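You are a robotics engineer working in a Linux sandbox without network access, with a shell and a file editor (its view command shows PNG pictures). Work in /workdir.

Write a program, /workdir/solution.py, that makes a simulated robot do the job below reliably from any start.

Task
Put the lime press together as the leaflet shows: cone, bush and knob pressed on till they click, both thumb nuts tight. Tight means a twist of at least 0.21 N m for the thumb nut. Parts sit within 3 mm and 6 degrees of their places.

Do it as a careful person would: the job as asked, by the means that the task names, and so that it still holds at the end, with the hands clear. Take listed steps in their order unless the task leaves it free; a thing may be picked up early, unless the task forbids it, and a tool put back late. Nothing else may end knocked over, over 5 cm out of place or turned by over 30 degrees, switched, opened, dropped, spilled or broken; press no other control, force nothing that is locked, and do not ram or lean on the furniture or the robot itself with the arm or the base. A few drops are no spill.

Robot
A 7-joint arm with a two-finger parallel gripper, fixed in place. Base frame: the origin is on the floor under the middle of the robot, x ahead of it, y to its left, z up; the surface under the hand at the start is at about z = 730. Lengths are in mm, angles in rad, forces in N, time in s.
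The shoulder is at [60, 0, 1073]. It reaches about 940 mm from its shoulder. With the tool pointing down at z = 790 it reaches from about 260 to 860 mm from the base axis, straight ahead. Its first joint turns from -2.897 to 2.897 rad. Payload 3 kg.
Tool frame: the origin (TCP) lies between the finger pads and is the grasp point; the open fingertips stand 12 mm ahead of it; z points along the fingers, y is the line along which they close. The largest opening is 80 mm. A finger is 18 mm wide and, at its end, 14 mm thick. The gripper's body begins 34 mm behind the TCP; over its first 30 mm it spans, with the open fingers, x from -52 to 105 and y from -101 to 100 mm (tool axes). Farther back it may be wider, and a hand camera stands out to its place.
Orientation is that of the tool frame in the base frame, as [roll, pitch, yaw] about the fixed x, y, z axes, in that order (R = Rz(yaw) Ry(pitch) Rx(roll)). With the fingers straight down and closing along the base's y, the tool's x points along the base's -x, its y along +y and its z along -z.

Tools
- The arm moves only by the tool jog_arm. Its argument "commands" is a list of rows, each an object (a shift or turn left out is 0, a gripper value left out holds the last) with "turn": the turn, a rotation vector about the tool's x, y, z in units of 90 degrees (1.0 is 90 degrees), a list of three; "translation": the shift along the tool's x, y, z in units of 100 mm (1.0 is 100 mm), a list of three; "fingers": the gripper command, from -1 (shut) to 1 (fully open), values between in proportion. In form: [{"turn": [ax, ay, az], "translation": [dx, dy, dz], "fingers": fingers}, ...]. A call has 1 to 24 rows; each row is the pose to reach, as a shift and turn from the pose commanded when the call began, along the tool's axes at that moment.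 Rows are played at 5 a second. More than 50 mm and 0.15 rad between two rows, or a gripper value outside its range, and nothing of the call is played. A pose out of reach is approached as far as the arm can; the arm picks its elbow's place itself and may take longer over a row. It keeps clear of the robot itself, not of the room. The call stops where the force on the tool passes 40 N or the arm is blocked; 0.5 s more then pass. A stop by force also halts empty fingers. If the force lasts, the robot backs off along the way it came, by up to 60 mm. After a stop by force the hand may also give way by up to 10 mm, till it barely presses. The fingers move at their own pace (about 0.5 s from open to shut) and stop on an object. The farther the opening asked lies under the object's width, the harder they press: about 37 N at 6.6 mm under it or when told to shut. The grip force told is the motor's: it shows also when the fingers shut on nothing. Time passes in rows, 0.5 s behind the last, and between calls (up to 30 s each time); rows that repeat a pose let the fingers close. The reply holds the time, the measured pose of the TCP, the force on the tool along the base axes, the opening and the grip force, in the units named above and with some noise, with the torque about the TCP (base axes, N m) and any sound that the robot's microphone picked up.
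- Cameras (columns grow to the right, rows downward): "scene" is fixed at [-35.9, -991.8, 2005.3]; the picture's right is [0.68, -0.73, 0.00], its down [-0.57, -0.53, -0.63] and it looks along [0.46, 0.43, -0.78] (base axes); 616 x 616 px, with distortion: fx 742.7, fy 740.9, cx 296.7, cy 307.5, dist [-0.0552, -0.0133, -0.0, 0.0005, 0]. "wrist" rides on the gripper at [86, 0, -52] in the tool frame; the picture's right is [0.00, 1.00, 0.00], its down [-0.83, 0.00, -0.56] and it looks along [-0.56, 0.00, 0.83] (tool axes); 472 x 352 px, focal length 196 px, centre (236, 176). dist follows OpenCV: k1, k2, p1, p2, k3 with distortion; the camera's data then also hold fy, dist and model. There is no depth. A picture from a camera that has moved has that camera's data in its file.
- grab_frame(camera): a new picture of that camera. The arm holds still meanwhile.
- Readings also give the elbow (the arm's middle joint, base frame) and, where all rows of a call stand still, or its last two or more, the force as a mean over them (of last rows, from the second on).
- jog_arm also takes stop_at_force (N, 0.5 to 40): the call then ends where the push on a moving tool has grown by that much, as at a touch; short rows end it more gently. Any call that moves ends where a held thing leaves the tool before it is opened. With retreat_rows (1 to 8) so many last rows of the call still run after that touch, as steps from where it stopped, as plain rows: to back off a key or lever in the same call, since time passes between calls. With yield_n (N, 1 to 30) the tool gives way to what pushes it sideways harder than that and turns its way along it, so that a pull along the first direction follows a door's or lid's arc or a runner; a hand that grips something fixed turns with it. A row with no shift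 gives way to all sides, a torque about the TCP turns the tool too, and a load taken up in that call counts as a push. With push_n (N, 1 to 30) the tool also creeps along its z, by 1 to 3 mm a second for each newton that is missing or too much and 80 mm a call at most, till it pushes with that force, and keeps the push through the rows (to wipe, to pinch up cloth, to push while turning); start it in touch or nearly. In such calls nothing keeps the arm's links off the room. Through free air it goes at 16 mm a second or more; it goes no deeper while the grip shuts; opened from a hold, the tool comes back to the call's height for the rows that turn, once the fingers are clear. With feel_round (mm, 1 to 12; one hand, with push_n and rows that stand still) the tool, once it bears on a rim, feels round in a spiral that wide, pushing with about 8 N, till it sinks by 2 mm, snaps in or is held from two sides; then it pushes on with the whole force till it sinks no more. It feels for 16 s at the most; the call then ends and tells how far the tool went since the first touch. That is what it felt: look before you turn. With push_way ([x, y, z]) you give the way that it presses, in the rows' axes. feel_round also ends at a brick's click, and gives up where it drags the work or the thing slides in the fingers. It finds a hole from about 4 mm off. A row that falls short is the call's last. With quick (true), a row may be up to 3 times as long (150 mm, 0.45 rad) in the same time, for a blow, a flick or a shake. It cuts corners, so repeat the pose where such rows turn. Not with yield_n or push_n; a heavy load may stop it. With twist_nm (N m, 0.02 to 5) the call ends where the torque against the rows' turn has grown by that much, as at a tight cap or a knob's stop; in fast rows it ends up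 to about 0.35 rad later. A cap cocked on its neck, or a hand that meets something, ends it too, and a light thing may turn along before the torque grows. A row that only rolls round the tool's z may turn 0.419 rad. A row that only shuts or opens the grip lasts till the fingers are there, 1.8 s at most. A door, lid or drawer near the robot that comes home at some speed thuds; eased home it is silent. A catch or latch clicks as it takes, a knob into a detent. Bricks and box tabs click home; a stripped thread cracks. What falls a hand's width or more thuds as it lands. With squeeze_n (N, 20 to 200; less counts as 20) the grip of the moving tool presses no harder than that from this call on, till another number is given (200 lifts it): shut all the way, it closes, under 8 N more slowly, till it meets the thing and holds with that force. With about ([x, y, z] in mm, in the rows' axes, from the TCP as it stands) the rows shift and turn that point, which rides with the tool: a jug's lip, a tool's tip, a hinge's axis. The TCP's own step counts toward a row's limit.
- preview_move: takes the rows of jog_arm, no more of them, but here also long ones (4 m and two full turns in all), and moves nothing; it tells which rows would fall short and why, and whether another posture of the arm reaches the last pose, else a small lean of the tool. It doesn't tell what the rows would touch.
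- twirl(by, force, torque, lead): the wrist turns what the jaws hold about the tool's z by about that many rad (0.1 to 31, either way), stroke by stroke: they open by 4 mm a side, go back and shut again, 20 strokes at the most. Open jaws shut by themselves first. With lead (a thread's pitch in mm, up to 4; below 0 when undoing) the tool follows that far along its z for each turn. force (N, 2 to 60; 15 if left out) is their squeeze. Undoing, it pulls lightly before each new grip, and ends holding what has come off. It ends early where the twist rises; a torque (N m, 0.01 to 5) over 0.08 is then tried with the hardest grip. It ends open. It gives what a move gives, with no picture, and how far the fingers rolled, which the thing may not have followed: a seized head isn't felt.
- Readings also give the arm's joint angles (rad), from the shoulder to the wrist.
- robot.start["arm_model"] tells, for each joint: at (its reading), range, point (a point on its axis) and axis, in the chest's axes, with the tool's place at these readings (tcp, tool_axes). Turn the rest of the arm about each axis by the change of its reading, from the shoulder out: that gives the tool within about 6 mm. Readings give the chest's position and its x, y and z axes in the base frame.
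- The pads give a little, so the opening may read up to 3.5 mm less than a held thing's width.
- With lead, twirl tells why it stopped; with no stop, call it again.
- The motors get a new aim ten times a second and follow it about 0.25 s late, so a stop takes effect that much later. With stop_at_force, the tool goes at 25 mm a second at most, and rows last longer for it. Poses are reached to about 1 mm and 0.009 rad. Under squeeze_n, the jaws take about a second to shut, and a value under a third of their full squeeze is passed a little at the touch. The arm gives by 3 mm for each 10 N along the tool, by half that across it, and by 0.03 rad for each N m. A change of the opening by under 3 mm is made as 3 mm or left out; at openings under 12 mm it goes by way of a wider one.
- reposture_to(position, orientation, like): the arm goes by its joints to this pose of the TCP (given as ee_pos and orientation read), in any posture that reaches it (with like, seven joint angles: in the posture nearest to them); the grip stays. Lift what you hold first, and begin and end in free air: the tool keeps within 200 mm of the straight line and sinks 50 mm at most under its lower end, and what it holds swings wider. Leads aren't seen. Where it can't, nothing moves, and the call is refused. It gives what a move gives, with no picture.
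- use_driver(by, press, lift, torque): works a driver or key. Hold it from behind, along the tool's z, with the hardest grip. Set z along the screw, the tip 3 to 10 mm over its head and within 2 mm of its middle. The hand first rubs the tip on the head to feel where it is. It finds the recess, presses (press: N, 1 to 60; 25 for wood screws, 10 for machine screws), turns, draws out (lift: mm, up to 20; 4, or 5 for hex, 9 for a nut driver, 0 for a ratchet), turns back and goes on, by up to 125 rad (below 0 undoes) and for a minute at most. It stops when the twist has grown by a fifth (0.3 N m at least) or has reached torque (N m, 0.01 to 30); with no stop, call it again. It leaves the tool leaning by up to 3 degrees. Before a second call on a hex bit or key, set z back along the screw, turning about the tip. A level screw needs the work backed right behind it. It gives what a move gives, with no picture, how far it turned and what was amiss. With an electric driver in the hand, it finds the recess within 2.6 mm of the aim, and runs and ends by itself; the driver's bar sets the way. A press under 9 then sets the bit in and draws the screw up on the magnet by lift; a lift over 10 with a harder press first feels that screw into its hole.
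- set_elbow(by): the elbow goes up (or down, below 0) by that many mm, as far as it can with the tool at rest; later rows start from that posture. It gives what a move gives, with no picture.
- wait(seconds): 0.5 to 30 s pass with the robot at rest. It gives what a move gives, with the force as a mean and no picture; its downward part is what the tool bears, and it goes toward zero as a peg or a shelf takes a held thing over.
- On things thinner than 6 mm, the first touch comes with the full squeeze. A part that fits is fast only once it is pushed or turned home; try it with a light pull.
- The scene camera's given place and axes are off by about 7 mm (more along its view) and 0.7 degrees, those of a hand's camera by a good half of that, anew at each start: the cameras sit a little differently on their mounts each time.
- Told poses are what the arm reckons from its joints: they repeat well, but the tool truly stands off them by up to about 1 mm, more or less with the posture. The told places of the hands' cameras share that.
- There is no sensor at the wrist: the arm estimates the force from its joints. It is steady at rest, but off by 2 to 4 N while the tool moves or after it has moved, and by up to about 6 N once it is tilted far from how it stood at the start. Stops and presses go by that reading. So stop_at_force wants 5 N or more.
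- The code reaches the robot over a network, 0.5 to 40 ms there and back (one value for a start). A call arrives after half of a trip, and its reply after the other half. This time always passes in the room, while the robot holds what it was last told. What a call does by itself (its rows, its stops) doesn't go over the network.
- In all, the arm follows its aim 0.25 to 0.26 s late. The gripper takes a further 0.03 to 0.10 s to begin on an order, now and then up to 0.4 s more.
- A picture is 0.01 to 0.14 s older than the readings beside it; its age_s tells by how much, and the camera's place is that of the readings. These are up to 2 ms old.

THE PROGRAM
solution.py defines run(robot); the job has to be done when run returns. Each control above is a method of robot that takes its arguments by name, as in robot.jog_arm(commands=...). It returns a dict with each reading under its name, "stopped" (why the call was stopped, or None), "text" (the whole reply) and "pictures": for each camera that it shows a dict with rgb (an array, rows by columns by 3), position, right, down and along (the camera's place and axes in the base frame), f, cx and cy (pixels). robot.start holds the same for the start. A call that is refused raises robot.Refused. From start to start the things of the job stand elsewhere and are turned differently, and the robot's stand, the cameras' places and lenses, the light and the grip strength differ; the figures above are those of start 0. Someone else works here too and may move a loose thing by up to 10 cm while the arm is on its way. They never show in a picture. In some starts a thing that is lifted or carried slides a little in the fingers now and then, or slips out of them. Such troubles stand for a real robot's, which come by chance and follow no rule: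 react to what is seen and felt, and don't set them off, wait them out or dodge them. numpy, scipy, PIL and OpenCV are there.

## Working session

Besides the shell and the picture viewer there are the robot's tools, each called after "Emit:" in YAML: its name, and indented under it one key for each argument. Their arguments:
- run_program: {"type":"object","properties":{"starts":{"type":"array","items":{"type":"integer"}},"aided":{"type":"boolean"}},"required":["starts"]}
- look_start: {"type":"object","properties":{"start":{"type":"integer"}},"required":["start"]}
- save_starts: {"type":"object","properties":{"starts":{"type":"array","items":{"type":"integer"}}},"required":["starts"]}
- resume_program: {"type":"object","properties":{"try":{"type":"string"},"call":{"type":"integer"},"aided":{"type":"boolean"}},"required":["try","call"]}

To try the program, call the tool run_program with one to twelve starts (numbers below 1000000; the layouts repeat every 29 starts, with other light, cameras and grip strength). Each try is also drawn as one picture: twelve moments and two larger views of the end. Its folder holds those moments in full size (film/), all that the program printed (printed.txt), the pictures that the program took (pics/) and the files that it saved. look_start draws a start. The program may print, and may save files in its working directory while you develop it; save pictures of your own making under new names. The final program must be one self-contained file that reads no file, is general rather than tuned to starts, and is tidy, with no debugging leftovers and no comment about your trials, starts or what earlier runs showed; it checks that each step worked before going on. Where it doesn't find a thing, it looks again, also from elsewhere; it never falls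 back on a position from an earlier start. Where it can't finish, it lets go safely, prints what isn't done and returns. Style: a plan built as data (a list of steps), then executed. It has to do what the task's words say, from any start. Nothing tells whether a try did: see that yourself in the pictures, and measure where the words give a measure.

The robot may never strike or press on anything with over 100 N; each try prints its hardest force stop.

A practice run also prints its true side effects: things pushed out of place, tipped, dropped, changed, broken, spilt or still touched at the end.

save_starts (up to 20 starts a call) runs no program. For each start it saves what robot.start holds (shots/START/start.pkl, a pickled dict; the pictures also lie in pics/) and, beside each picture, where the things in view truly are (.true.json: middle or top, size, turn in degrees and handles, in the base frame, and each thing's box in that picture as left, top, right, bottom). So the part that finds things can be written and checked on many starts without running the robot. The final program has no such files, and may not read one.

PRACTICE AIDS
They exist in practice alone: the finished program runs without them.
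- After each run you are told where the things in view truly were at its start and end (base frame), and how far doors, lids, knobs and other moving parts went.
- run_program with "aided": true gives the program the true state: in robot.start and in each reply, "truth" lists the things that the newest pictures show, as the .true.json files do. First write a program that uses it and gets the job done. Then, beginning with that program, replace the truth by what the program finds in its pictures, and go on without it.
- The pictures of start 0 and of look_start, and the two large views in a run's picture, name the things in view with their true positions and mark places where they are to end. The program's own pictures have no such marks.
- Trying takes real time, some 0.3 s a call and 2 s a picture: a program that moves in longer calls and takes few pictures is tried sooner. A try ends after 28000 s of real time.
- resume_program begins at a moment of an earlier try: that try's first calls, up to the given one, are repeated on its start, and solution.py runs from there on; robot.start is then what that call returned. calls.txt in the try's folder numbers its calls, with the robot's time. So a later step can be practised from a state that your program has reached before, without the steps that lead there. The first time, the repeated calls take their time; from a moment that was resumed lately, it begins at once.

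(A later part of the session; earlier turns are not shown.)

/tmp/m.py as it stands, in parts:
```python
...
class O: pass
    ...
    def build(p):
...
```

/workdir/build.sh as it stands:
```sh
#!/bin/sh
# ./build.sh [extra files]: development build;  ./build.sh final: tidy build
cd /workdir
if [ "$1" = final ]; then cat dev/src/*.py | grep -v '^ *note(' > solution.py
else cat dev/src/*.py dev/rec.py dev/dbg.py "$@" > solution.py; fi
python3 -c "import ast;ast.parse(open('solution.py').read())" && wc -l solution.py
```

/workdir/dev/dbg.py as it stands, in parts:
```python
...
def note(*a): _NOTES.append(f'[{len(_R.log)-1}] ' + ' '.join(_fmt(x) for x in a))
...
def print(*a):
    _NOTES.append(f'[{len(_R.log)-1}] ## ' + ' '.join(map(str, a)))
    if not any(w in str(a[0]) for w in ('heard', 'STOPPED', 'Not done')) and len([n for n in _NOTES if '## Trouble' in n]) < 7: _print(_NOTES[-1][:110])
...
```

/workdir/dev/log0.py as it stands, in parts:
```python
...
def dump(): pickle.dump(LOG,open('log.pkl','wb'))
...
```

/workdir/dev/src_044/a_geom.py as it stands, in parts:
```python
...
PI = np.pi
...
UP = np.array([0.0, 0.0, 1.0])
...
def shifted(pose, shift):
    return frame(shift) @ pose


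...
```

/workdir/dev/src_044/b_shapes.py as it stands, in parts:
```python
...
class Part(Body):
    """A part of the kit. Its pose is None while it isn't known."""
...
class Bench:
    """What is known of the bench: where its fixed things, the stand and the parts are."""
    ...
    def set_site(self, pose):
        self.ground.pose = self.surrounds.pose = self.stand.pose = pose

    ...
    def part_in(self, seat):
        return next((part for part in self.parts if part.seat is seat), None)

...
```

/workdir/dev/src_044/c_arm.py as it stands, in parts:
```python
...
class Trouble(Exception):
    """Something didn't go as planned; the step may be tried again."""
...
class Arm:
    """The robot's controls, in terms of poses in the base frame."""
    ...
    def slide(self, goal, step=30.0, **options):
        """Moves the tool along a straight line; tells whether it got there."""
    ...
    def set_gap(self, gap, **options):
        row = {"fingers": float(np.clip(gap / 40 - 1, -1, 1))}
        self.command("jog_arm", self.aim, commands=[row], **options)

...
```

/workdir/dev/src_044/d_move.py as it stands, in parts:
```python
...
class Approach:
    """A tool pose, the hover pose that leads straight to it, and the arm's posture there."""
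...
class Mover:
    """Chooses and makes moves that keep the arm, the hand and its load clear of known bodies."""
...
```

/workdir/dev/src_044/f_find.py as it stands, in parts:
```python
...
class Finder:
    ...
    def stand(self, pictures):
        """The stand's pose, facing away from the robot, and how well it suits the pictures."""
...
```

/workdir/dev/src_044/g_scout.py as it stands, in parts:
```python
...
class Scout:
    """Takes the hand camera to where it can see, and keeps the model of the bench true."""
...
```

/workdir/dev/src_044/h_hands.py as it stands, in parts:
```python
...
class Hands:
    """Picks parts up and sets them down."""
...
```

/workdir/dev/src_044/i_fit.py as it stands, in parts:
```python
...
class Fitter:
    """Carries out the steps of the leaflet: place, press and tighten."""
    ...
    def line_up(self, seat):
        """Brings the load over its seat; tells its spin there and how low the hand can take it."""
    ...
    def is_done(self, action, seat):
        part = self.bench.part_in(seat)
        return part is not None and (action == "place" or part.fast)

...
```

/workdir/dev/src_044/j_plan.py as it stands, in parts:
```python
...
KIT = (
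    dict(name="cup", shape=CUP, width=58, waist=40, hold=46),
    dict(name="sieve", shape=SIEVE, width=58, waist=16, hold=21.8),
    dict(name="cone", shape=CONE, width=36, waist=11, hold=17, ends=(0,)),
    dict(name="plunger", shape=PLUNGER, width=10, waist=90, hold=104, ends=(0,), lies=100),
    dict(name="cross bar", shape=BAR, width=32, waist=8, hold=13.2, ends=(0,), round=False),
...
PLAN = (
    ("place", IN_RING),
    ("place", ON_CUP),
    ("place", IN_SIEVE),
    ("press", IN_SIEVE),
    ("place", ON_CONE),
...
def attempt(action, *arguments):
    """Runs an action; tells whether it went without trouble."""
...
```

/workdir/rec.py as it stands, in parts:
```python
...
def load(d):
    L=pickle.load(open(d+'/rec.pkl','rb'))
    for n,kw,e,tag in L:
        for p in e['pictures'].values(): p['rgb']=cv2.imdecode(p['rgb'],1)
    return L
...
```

```bash
cd /workdir; grep -h -E "proof|twirl" runs/044_*/notes.txt | awk '/twirl/{printf "\nT%s:%s ",$3,($0~/rose/?"R":"-")} /proof/{printf "%s ",($3=="None"?"no":$6)}' | tr '\n' '|' ; echo; ./dg.py 044 | grep -v -E "proof|grip|stage|Trouble|STOPPED|heard|stock" | cut -c1-150 | head -70
```

```text
|T24:- no |T24:- no |T8:R 2: 3: 2: |T24:- no |T24:- no |T8:- 2: 3: 8: |T24:- no |T24:- no |T9:- 3: 3: 2: |T24:- no |T20:- 12: 8: 7: |T24:- no |T22:- no |T7:R 7: 5: 2: |T24:- no |T20:- 8: 4: 3: |T24:- no |T24:- no |T9:R 3: 3: 3: |T24:- no |T20:- 14: 3: 3: |T24:- no |T24:- no |T8:- 2: 3: 5: |T24:- no |T24:- no |T8:- 2: 2: 3: |T24:- no |T24:- no |T8:R 7: 5: 10: |T24:- no |T24:- no |T8:- 3: 5: 2: |T24:- no |T24:- no |T9:R 6: 7: 8: |T24:- no |T21:- no |T6:R 7: 2: 2: |T24:- no |T21:- no |T6:R 2: 2: 10: |T24:- no |T24:- no |T8:R 3: 3: 4: 
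== 044_start1015 cpu 116 pics 132 calls 582
   [77] mate 0.31 [-0.63 -0.84]
   [378] inspect thumb nut 0.41 [ 682.9 -506.3 751.2] t0
   [382] hover 0.27 [ 0.74 -0.85 0. ] cost 3.22 lean 28
   [414] hover 0.28 [1.02 0.04 0. ] cost 3.23 lean 28
   [547] track [0.63 0.63] [1.21 1.23] 0.13 rough [1.22 1.41] [ 683.61 -100.34]
== 044_start1016 cpu 86 pics 93 calls 399
   [108] track [0.78 0.78] [1.24 0. ] 0.17 rough [0.94 0.15] [588.39 448.04]
   [333] track [0.64 0.63] [-0.88 -0.86] 0.12 rough [-1.42 -1.04] [587.89 445.78]
== 044_start1018 cpu 103 pics 116 calls 505
   [125] hover 0.0 [0. 0. 0.] cost 0.09 lean 0
   [313] insert [0.37 0.16] short by 4.7 [-2.1, -1.1, 8.0]
   [314] pushed 3.8 [-3.0, -1.5, 7.4]
   [318] insert [0.11 0.11] short by 4.5 [0.1, 0.1, 1.3]
   [319] pushed 0.2 [-5.7, -4.2, 6.2]
   [468] insert [1.74 0.76] short by 6.8 [-0.3, -0.9, 1.1]
   [469] pushed 6.6 [-4.0, -2.3, 6.7]
   [473] insert [1.78 0.64] short by 7.2 [1.4, 0.6, 0.9]
   [474] pushed 6.9 [-2.8, 0.0, 7.9]
   [478] insert [1.06 0.82] short by 6.8 [-0.1, 0.2, 1.9]
   [479] pushed 6.4 [-2.8, 0.5, 8.4]
   [483] insert [3.11 0.87] short by 8.2 [0.3, -0.2, 1.5]
   [484] pushed 8.1 [-0.3, -0.9, 7.4]
== 044_start1019 cpu 92 pics 101 calls 415
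   [82] mate 0.27 [ 0.19 -0.13]
== 044_start1021 cpu 88 pics 93 calls 401
   [101] mate 0.25 [-0.01 -0.01]
   [258] insert [ 0.06 -0.02] short by 4.1 [-4.9, 0.6, 6.7]
   [259] pushed -0.1 [-6.8, 0.9, 7.5]
   [320] insert [ 0.08 -0.67] short by 4.2 [-3.0, -0.3, 8.1]
   [321] pushed 0.2 [-5.8, 1.7, 9.6]
== 044_start1022 cpu 304 pics 169 calls 717
   [147] draw [ 0. 40. 0.] [ 0.6 -0.32 -4.41] [1.0, 0.3, -3.9]
   [149] drawn [0.6, -5.1, 8.9] [772.9 -34.1 811.3] None
   [165] draw [ 0. 40. 0.] [ 0.32 -0.32 -2.2 ] [0.4, -0.3, -1.5]
   [167] drawn [1.7, -6.1, 7.3] [775.9 4.2 811.3] None
   [195] inspect cup 0.32 [774.6 21.2 777.6] t88
   [201] draw [ 0. 40. 0.] [ 0.35 0.32 -6.82] [1.5, -1.3, 0.6]
   [203] drawn [0.3, -4.9, 6.3] [783. 40. 812.5] None
   [208] inspect cup 0.37 [771. 63.1 782.5] t136
   [231] draw [-30.61 73.91 0. ] [ 0.89 0.18 -3.35] [-0.4, 0.7, -2.5]
   [233] drawn [3.2, -5.1, 7.8] [753.1 117.2 811.2] None
   [355] mate 0.18 [-0.86 1.28]
   [373] hover 0.02 [-0.38 -0.58 0. ] cost 0.08 lean 0
   [417] track [0.69 0.69] [ 1.03 -0.64] 0.1 rough [ 0.98 -0.62] [682.39 -50.65]
   [462] draw [-15.31 36.96 0. ] [ 0.62 -0.21 -1.94] [0.7, 0.2, -0.5]
   [464] drawn [3.9, -1.7, 6.6] [ 738.2 -280.5 766.3] None
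   [576] insert [0.01 0.12] short by 4.2 [-1.5, -0.9, -0.7]
   [577] pushed 0.1 [-5.7, 2.7, 8.4]
== 044_start1023 cpu 99 pics 96 calls 419
   [168] draw [-56.57 56.57 0. ] [ 0.4 0.34 -2.11] [0.2, -0.9, -0.1]
   [170] drawn [1.8, -2.9, 8.2] [782.7 326.9 767.8] None
   [249] hover 0.25 [ 3.5 -1.5 0. ] cost 2.62 lean 21
   [322] track [0.86 0.86] [-1.3 -1.11] -0.6 rough [-1.42 -1.11] [587.65 445.14]
== 044_start1024 cpu 153 pics 154 calls 679
   [157] mate 0.21 [-0.17 0.06]
   [263] draw [ -0. -120. 0.] [ 0.2 -0.24 -1.93] [-2.2, -2.4, 0.4]
   [265] drawn [-1.3, 0.1, 7.8] [ 735.4 -382.5 768.1] None
   [520] track [0.75 0.76] [-0.93 -0.96] -0.83 rough [-1.03 -1.2 ] [ 680.97 -151.25]
   [574] insert [-0. -0.7] short by 3.7 [-0.5, -2.5, -0.7]
   [575] pushed 0.3 [-7.1, 0.3, 9.0]
   [661] insert [ 0.93 -0.92] short by 5.6 [-1.9, -1.1, 1.3]
   [662] pushed -0.9 [-5.6, -0.5, 6.6]
```

```bash
cd /workdir; cat > dev/mkidx.py <<'EOF'
import pickle,glob,sys
idx={}
for d in sorted(glob.glob('runs/044_*')):
    L=pickle.load(open(d+'/rec.pkl','rb')); S=pickle.load(open(d+'/states.pkl','rb')); seen=set(); out=[]
    for i,s in S.items():
        while L[i][0]=='grab_frame': i-=1
        if s['load'] or s['step'] in seen: continue
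        seen.add(s['step']); idx[tuple(L[i][2]['joint angles'])]=s; out.append(f"{s['step']}@{i}")
    print(d[5:],*out)
pickle.dump(idx,open('/workdir/dev/idx.pkl','wb'))
EOF
python3 dev/mkidx.py
cat > dev/x7.py <<'EOF'
import base64 as _b64
def _run(robot):
    idx = _pk.loads(_b64.b64decode(_IDX)); q = np.array(robot.start['joint angles'])
    s = idx[min(idx, key=lambda k: norm(k - q))]
    robot.start['pictures'] = robot.grab_frame(camera='wrist')['pictures']
    bench = Bench([Part(pose=None, **entry) for entry in KIT]); mover = Mover(Arm(robot), bench)
    scout = Scout(mover); fitter = Fitter(Hands(scout)); seats = [x for _, x in PLAN]; arm = mover.arm
    bench.set_site(s['site']); bench.stand.pose = s['stand']; mover.perch = Approach(**s['perch']); scout.surveys = 1
    scout.eye.mount, scout.eye.told_mount, scout.eye.bleed = s['eye']
    for p, (pose, k, fast) in zip(bench.parts, s['parts']): p.pose, p.seat, p.fast = pose, None if k is None else seats[k], fast
    rng = np.random.default_rng(); dropped = {}; line_up = fitter.line_up; res = []
    def drop(seat):
        r = line_up(seat); part = mover.load
        if seat not in dropped and seat.part in PARTS:
            off = rng.choice([0, 0, rng.uniform(3, 15), rng.uniform(15, 60)]); a = rng.uniform(0, 2 * PI)
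            up = rng.uniform(0, 10) if off == 0 else rng.uniform(10, 40)
            mover.slide(shifted(arm.aim, up * UP)); mover.slide(shifted(arm.aim, (off * np.cos(a), off * np.sin(a), 0)))
            arm.set_gap(min(80, part.width + 20)); mover.load = None; part.pose = None
            dropped[seat] = round(off), len(robot.log); note('===== DROP', part.name, round(off), round(up))
            raise Trouble("let fall")
        return r
    fitter.line_up = drop
    for action, seat in PLAN[s['step']:]:
        if action == 'tighten' and not TIGHTEN or action != 'place' and not bench.part_in(seat): continue
        for k in range(4):
            if not fitter.is_done(action, seat) and not attempt(fitter.perform, action, seat): any(attempt(fitter.recover, seat) for _ in range(3))
        if seat in dropped and action == 'place': res.append(f'{seat.part} off {dropped[seat][0]} @{dropped[seat][1]}: {"ok" if fitter.is_done(action, seat) else "FAIL"} {len(robot.log) - dropped[seat][1]}')
        if not fitter.is_done(action, seat) and seat.part in ('cup', 'sieve', 'cone', 'plunger', 'cross bar'): break
    _print0(res)
_print0 = _print
def _print(*a): pass
TIGHTEN = False
PARTS = ['cross bar', 'bush', 'thumb nut', 'knob']
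EOF
cat > dev/b7.sh <<'EOF'
#!/bin/sh
cd /workdir; python3 -c "import base64;print('_IDX =',base64.b64encode(open('dev/idx.pkl','rb').read()))" > /tmp/idx.py; ./build.sh /tmp/idx.py dev/x7.py
EOF
chmod +x dev/b7.sh; dev/b7.sh
```

```text
044_start1015 0@27 1@56 2@85 3@112 4@121 5@148 6@180 7@298 8@309 9@332 10@368 11@509 12@546 13@570
044_start1016 0@27 1@59 2@89 3@118 4@128 5@154 6@186 7@212 8@222 9@247 10@284 11@332 12@364 13@387
044_start1018 0@27 1@85 2@116 3@167 4@177 5@203 6@257 7@282 8@293 9@324 10@361 11@417 12@449 13@493
044_start1019 0@27 1@61 2@90 3@116 4@126 5@169 6@199 7@224 8@235 9@259 10@296 11@347 12@379 13@403
044_start1021 0@27 1@82 2@109 3@135 4@145 5@171 6@201 7@227 8@238 9@264 10@301 11@326 12@363 13@389
044_start1022 0@27 1@336 2@363 3@416 4@425 5@451 6@496 7@547 8@557 9@582 10@619 11@644 12@681 13@705
044_start1023 0@27 1@62 2@93 3@120 4@129 5@156 6@199 7@228 8@238 9@284 10@321 11@345 12@382 13@407
044_start1024 0@27 1@84 2@166 3@195 4@205 5@250 6@294 7@450 8@461 9@485 10@519 11@580 12@617 13@667
1847 solution.py
```

```bash
cd /workdir; ls dev dev/src; cat build.sh; cat dev/b7.sh; cat dev/x7.py
```

```text
dev:
b7.sh
base0.py
base1.py
cal017.pkl
cam0.py
collect.py
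dbg.py
e1.py
e2.py
e3.py
e4.py
e5.py
e5a.py
e6.py
e7.py
e8.py
e9.py
fit0.py
idx.pkl
lib.py
log0.py
mkidx.py
rec.py
sol_030.py
sol_031.py
src
src_034
src_035
src_044
src_v1
sub.py
x1.py
x2.py
x3.py
x4.py
x5.py
x6.py
x7.py

dev/src:
a_geom.py
b_shapes.py
c_arm.py
d_move.py
e_eye.py
f_find.py
g_scout.py
h_hands.py
i_fit.py
j_plan.py
#!/bin/sh
# ./build.sh [extra files]: development build;  ./build.sh final: tidy build
cd /workdir
if [ "$1" = final ]; then cat dev/src/*.py | grep -v '^ *note(' > solution.py
else cat dev/src/*.py dev/rec.py dev/dbg.py "$@" > solution.py; fi
python3 -c "import ast;ast.parse(open('solution.py').read())" && wc -l solution.py
#!/bin/sh
cd /workdir; python3 -c "import base64;print('_IDX =',base64.b64encode(open('dev/idx.pkl','rb').read()))" > /tmp/idx.py; ./build.sh /tmp/idx.py dev/x7.py
import base64 as _b64
def _run(robot):
    idx = _pk.loads(_b64.b64decode(_IDX)); q = np.array(robot.start['joint angles'])
    s = idx[min(idx, key=lambda k: norm(k - q))]
    robot.start['pictures'] = robot.grab_frame(camera='wrist')['pictures']
    bench = Bench([Part(pose=None, **entry) for entry in KIT]); mover = Mover(Arm(robot), bench)
    scout = Scout(mover); fitter = Fitter(Hands(scout)); seats = [x for _, x in PLAN]; arm = mover.arm
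    bench.set_site(s['site']); bench.stand.pose = s['stand']; mover.perch = Approach(**s['perch']); scout.surveys = 1
    scout.eye.mount, scout.eye.told_mount, scout.eye.bleed = s['eye']
    for p, (pose, k, fast) in zip(bench.parts, s['parts']): p.pose, p.seat, p.fast = pose, None if k is None else seats[k], fast
    rng = np.random.default_rng(); dropped = {}; line_up = fitter.line_up; res = []
    def drop(seat):
        r = line_up(seat); part = mover.load
        if seat not in dropped and seat.part in PARTS:
            off = rng.choice([0, 0, rng.uniform(3, 15), rng.uniform(15, 60)]); a = rng.uniform(0, 2 * PI)
            up = rng.uniform(0, 10) if off == 0 else rng.uniform(10, 40)
            mover.slide(shifted(arm.aim, up * UP)); mover.slide(shifted(arm.aim, (off * np.cos(a), off * np.sin(a), 0)))
            arm.set_gap(min(80, part.width + 20)); mover.load = None; part.pose = None
            dropped[seat] = round(off), len(robot.log); note('===== DROP', part.name, round(off), round(up))
            raise Trouble("let fall")
        return r
    fitter.line_up = drop
    for action, seat in PLAN[s['step']:]:
        if action == 'tighten' and not TIGHTEN or action != 'place' and not bench.part_in(seat): continue
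        for k in range(4):
            if not fitter.is_done(action, seat) and not attempt(fitter.perform, action, seat): any(attempt(fitter.recover, seat) for _ in range(3))
        if seat in dropped and action == 'place': res.append(f'{seat.part} off {dropped[seat][0]} @{dropped[seat][1]}: {"ok" if fitter.is_done(action, seat) else "FAIL"} {len(robot.log) - dropped[seat][1]}')
        if not fitter.is_done(action, seat) and seat.part in ('cup', 'sieve', 'cone', 'plunger', 'cross bar'): break
    _print0(res)
_print0 = _print
def _print(*a): pass
TIGHTEN = False
PARTS = ['cross bar', 'bush', 'thumb nut', 'knob']
```

```bash
cd /workdir; wc -l dev/src/*; cat dev/src/j_plan.py dev/src/i_fit.py
```

```text
  183 dev/src/a_geom.py
  135 dev/src/b_shapes.py
  154 dev/src/c_arm.py
  165 dev/src/d_move.py
  281 dev/src/e_eye.py
  143 dev/src/f_find.py
  150 dev/src/g_scout.py
  253 dev/src/h_hands.py
  218 dev/src/i_fit.py
   73 dev/src/j_plan.py
 1755 total
# ---------------------------------------------------------------- the plan

KIT = (
    dict(name="cup", shape=CUP, width=58, waist=40, hold=46),
    dict(name="sieve", shape=SIEVE, width=58, waist=16, hold=21.8),
    dict(name="cone", shape=CONE, width=36, waist=11, hold=17, ends=(0,)),
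    dict(name="plunger", shape=PLUNGER, width=10, waist=90, hold=104, ends=(0,), lies=100),
    dict(name="cross bar", shape=BAR, width=32, waist=8, hold=13.2, ends=(0,), round=False),
    dict(name="bush", shape=BUSH, width=28, waist=15.5, hold=23),
    dict(name="thumb nut", shape=NUT, width=29.6, waist=11.5, hold=14.5),
    dict(name="thumb nut", shape=NUT, width=29.6, waist=11.5, hold=14.5),
    dict(name="knob", shape=KNOB, width=38, waist=20, hold=21),
)

IN_RING = Seat("cup", onto="stand", entry=22, height=14)
ON_CUP = Seat("sieve", onto="cup", entry=74, height=66)
IN_SIEVE = Seat("cone", onto="sieve", entry=92, height=80, proud=1)
ON_CONE = Seat("plunger", onto="cone", entry=116, height=80)
ON_POSTS = Seat("cross bar", onto="stand", entry=205, height=150, peeks=(-45, 45))
IN_BAR = Seat("bush", onto="plunger", entry=205, height=152, proud=1)
RIGHT_STUD = Seat("thumb nut", onto="stud", entry=175, height=162, proud=7, y=-POST_Y)
LEFT_STUD = Seat("thumb nut", onto="stud", entry=175, height=162, proud=7, y=POST_Y)
ON_ROD = Seat("knob", onto="plunger", entry=205, height=195, proud=1.5)

PLAN = (
    ("place", IN_RING),
    ("place", ON_CUP),
    ("place", IN_SIEVE),
    ("press", IN_SIEVE),
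    ("place", ON_CONE),
    ("place", ON_POSTS),
    ("place", IN_BAR),
    ("press", IN_BAR),
    ("place", RIGHT_STUD),
    ("tighten", RIGHT_STUD),
    ("place", LEFT_STUD),
    ("tighten", LEFT_STUD),
    ("place", ON_ROD),
    ("press", ON_ROD),
)

TRIES = 8


def attempt(action, *arguments):
    """Runs an action; tells whether it went without trouble."""
    try:
        action(*arguments)
    except Trouble as trouble:
        print(f"Trouble: {trouble}")
        return False
    return True


def run(robot):
    mover = Mover(Arm(robot), Bench([Part(pose=None, **entry) for entry in KIT]))
    scout = Scout(mover)
    fitter = Fitter(Hands(scout))
    tries, left = dict.fromkeys(PLAN, 0), list(PLAN)
    if any(attempt(scout.begin) for _ in range(3)):
        while left and tries[left[0]] < TRIES:
            action, seat = left[0]
            tries[action, seat] += 1
            if not attempt(fitter.perform, action, seat):
                any(attempt(fitter.recover, seat) for _ in range(3))
            left = [step for step in PLAN if not fitter.is_done(*step)]
        if mover.load:
            attempt(fitter.hands.let_go)
        attempt(mover.travel, mover.perch)
    for action, seat in left:
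        print(f"Not done: {action} the {seat.part}")
    if not left:
        print("The lime press is put together.")
# ---------------------------------------------------------------- putting parts together

class Fitter:
    """Carries out the steps of the leaflet: place, press and tighten."""

    NUDGES = ((0, 0), (0, 0), (-1, 0), (1, 0), (-2, 0), (2, 0), (0, 1), (0, -1),
              (-1.2, 1.2), (1.2, -1.2), (-1.2, -1.2), (1.2, 1.2))
    PUSHES = (14, 20, 25, 30, 30)
    TWIST, PROOF, SNUG, PITCH = 0.4, 0.32, 0.08, 1.25

    def __init__(self, hands):
        self.hands, self.scout, self.mover = hands, hands.scout, hands.mover
        self.arm, self.bench, self.eye = hands.arm, hands.bench, hands.eye

    def over(self, seat, height, spin=0.0):
        """The pose of a part at a height over its seat."""
        return self.bench.stand.pose @ frame((0, seat.y, height), spin * UP)

    def height(self):
        """How high the load's foot is above the stand's."""
        return (self.arm.pose @ self.mover.grip)[2, 3] - self.bench.top

    def line_up(self, seat):
        """Brings the load over its seat; tells its spin there and how low the hand can take it."""
        part, grip = self.mover.load, self.mover.grip
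        spins = np.arange(24) * PI / 12 if part.round else (PI / 2, -PI / 2)
        options = list(product(seat.height + seat.proud + np.arange(13), spins))
        goals = [self.over(seat, *option) @ inv(grip) for option in options]
        costs = [0.3 * (height - seat.height) for height, _ in options]
        rises = [max(seat.entry + 22, 130) - height for height, _ in options]
        approach = self.mover.choose(goals, costs, min(80, part.width + 12), rises, close=self.bench.press)
        if approach is None:
            raise Trouble(f"the {part.name} can't be seated with this grip")
        self.mover.travel(approach)
        lowest = inv(self.bench.stand.pose) @ approach.goal @ grip
        note('line up', round(heading(lowest[:3, 0]) / DEG), 'drop', round(lowest[2, 3] - seat.height - seat.proud), 'cost', round(approach.cost, 2))
        return heading(lowest[:3, 0]), lowest[2, 3]

    def measure(self, seat):
        """Measures the load and the press in the same pictures; tells how far off the seat's axis to aim."""
        hover, pictures = self.arm.aim, []
        for side in seat.peeks:
            self.mover.slide(hover @ frame((0, side, 0)))
            pictures.append(self.eye.snap())
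            self.hands.check_grip(pictures[-1])
        self.mover.slide(hover)
        if self.hands.skew > 2.5 * self.hands.STRAIGHT:
            raise Trouble(f"the {seat.part} has turned in the fingers")
        self.scout.track_press(pictures, (0, seat.y, seat.height))
        if seat.onto == "stand":
            return np.zeros(3)
        mate = next((part for part in self.bench.press[1:] if part.name == seat.onto), Body(STUD, self.over(seat, 0)))
        others = [part for part in self.bench.press[1:] if part is not mate]
        pose = self.eye.fit(mate, (0.8, 0.8, 0, 0.004, 0.004, 0), pictures, others, (4, 2.5, 1.5))
        note('mate', round(self.eye.likeness(Body(mate.shape, pose), pictures, others), 2), (pose - mate.pose)[:2, 3])
        along = (self.bench.top + seat.entry - pose[2, 3]) / pose[2, 2]
        return apply(pose, along * UP) - self.over(seat, seat.entry)[:3, 3]

    def insert(self, seat):
        """Lowers the load to its seat, lifting it clear and aiming anew wherever it is held up."""
        spin, lowest = self.line_up(seat)

        def hand(height, shift):
            return shifted(self.over(seat, height, spin), shift) @ inv(self.mover.grip)

        if self.height() > seat.entry + 30:
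            self.mover.slide(hand(seat.entry + 22, self.measure(seat)))
        for count, nudge in enumerate(self.NUDGES):
            nudge = self.arm.pose[:3, :2] @ nudge * (1, 1, 0)
            aside = self.measure(seat) + nudge
            self.mover.slide(hand(seat.entry + 6, aside))
            if self.mover.feel(hand(max(seat.entry - 10, lowest), aside)) and seat.entry - 10 > lowest:
                self.mover.feel(hand(lowest, nudge))
            note('insert', aside[:2], 'short by', round(self.height() - lowest, 1), self.arm.state['contact_force'])
            if lowest + 2.5 < self.height() < lowest + 12:
                self.arm.push_down(8)
                note('pushed', round(self.height() - lowest, 1), self.arm.state['contact_force'])
            if self.height() < lowest + min(3 + 0.4 * count, 4.5):
                return
            self.mover.slide(shifted(self.arm.aim, (seat.entry + 22 - self.height()) * UP), step=9)
        raise Trouble(f"the {seat.part} doesn't go into its place")

    def sits(self, part, seat, *heights):
        """Tells by sight whether the part sits level at one of the heights over the seat."""
        part.seat, part.pose = None, self.over(seat, heights[0], PI / 2)
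        pictures = self.scout.look_at(part)
        self.scout.track_press(pictures, (0, seat.y, seat.height))
        others, play = self.bench.things(but=[part]), 0 if part.round else 0.02

        def fit(height, spread):
            start = Body(part.shape, self.over(seat, height, PI / 2))
            body = Body(part.shape, self.eye.fit(start, spread, pictures, others, (6, 4, 2.5, 1.5)))
            return self.eye.likeness(body, pictures, others), norm(body.middle - start.middle), body.pose

        level, off, pose = max((fit(height, (1, 1, 0, 0, 0, play)) for height in heights), key=lambda fit: fit[0])
        free, _, part.pose = fit(np.mean(heights), (3, 3, 3, 0.06, 0.06, play))
        note('sits', part.name, np.round([level, free], 2), round(off, 1), part)
        if level > max(0.22, 0.6 * free) and off < 3:
            part.seat, part.pose = seat, pose
        return part.seat is seat

    def nearest(self, seat, lost=np.inf):
        """The nearest loose part for the seat and its distance; a lost one counts as that far off."""
        spot = self.over(seat, seat.height)[:3, 3]
        ways = {part: lost if part.pose is None else norm(part.middle - spot)
                for part in self.bench.parts if part.name == seat.part and not part.seat}
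        return min(ways.items(), key=lambda way: way[1])

    def place(self, seat):
        """Puts the nearest loose part of its kind into the seat."""
        part, _ = self.nearest(seat)
        self.hands.fetch(part)
        self.arm.clicked = False
        self.insert(seat)
        self.hands.release()
        self.mover.slide(shifted(self.arm.aim, 45 * UP))
        if not self.sits(part, seat, seat.height + seat.proud):
            raise Trouble(f"the {part.name} doesn't sit in its place")

    def come_down_on(self, part, height, gap):
        """Lowers the upright hand till its TCP is on a seated part's axis, at a height above its foot."""
        goals = [hand_frame(part.pose[:3, 3] + (height + 2) * UP, yaw) for yaw in np.arange(24) * PI / 12]
        approach = self.mover.choose(goals, 0, gap, 45, close=self.bench.press)
        if approach is None:
            raise Trouble(f"the {part.name} can't be reached")
        goal = shifted(approach.goal, self.hands.reach_for(part, approach) - 2 * UP)
        self.arm.set_gap(gap)
        self.mover.slide(shifted(goal, 20 * UP))
        if not self.mover.feel(goal, within=4.5):
            raise Trouble(f"the fingers met something on the way to the {part.name}")

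    def press(self, seat):
        """Presses on the part till it clicks, with a fingertip either side of the rod where that stands out."""
        part = self.bench.part_in(seat)
        top = part.shape.points[:, 2].max()
        self.come_down_on(part, top + FINGERTIP, 15 if seat.height + top < seat.entry else 0)
        for force in self.PUSHES:
            if not self.arm.clicked:
                self.arm.push_down(force)
        part.fast = self.arm.clicked
        note('pressed', self.arm.pose[2, 3], self.arm.state['contact_force'], part.fast)
        self.mover.slide(shifted(self.arm.aim, 45 * UP))
        if not part.fast:
            raise Trouble(f"the {part.name} didn't click")
        part.pose = shifted(part.pose, -seat.proud * UP)

    def resists_twist(self, part):
        """Grips the nut hard and turns it on slowly; tells whether the twist rises to what is wanted."""
        spare = self.mover.linkage.range[6].mean() - self.arm.posture[6]
        self.mover.slide(self.arm.aim @ frame(turn=np.clip(spare, -0.7, 0) * UP))
        self.arm.set_gap(0)
        if self.arm.gap < part.width - 7:
            raise Trouble(f"the fingers missed the {part.name}")
        rows = [{"turn": [0, 0, 0.02 * count]} for count in range(1, 21)]
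        self.arm.command("jog_arm", commands=rows, twist_nm=self.PROOF)
        note('proof', self.arm.state['stopped'], self.arm.state['ft_torque'], self.arm.gap)
        resists = self.arm.stopped_by("torque")
        if resists:
            self.arm.slide(self.arm.aim @ frame(turn=self.SNUG * UP))
        self.arm.set_gap(part.width + 12)
        return resists

    def is_tight(self, part):
        """The arm's sense of twist drifts, so the nut has to resist three times running."""
        return all(self.resists_twist(part) for _ in range(3))

    def tighten(self, seat):
        """Runs the nut down its stud till the twist shows that it is tight."""
        part = self.bench.part_in(seat)
        self.come_down_on(part, part.hold, part.width + 10)
        left = (part.pose[2, 3] - self.bench.top - seat.height) / self.PITCH * 2 * PI
        tight = left < 20 and self.is_tight(part)
        for _ in range(5):
            if not tight:
                turn = float(np.clip(left + 6, 6, 24))
                self.arm.command("twirl", by=turn, force=20, torque=self.TWIST, lead=self.PITCH)
                note('twirl', round(turn), self.arm.pose[:3, 3], self.arm.state['stopped'], self.arm.state.get('fingers rolled'), self.arm.state['contact_force'])
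                left -= self.arm.state.get("fingers rolled", turn)
                tight = self.is_tight(part)
        self.mover.slide(shifted(self.arm.aim, 45 * UP))
        part.fast = self.sits(part, seat, seat.height) and tight
        if not part.fast:
            raise Trouble(f"the {part.name} isn't tight")

    def perform(self, action, seat):
        if self.mover.load:
            self.hands.stage()
        getattr(self, action)(seat)

    def is_done(self, action, seat):
        part = self.bench.part_in(seat)
        return part is not None and (action == "place" or part.fast)

    def check_seat(self, seat):
        """Looks whether the seat still holds its part, or whether one has dropped into it."""
        part = self.bench.part_in(seat)
        part, distance = (part, 0) if part else self.nearest(seat, lost=0)
        if distance < 75 and not part.fast:
            pose = part.pose
            if not self.sits(part, seat, *spaced(seat.height + seat.proud, seat.height, 2)):
                part.pose = pose

    def recover(self, seat):
        """Gets the hand clear and empty after trouble at a seat, and looks how things stand."""
        self.mover.failures.append(self.mover.target)
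        if not self.mover.load and self.arm.gap > 4:
            self.arm.set_gap(self.arm.gap + 8 * (self.arm.state["grasp_force"] > 5))
        if self.arm.aim[2, 3] < self.bench.top + 260:
            self.mover.feel(shifted(self.arm.aim, 30 * UP), 15)
        if self.mover.load:
            self.hands.stage()
        self.scout.take_stock()
        self.check_seat(seat)
        all_found = all(part.pose is not None for part in self.bench.parts)
        if all_found and not self.bench.part_in(seat) and len(self.bench.press) > 1:
            self.check_seat(self.bench.press[-1].seat)
```

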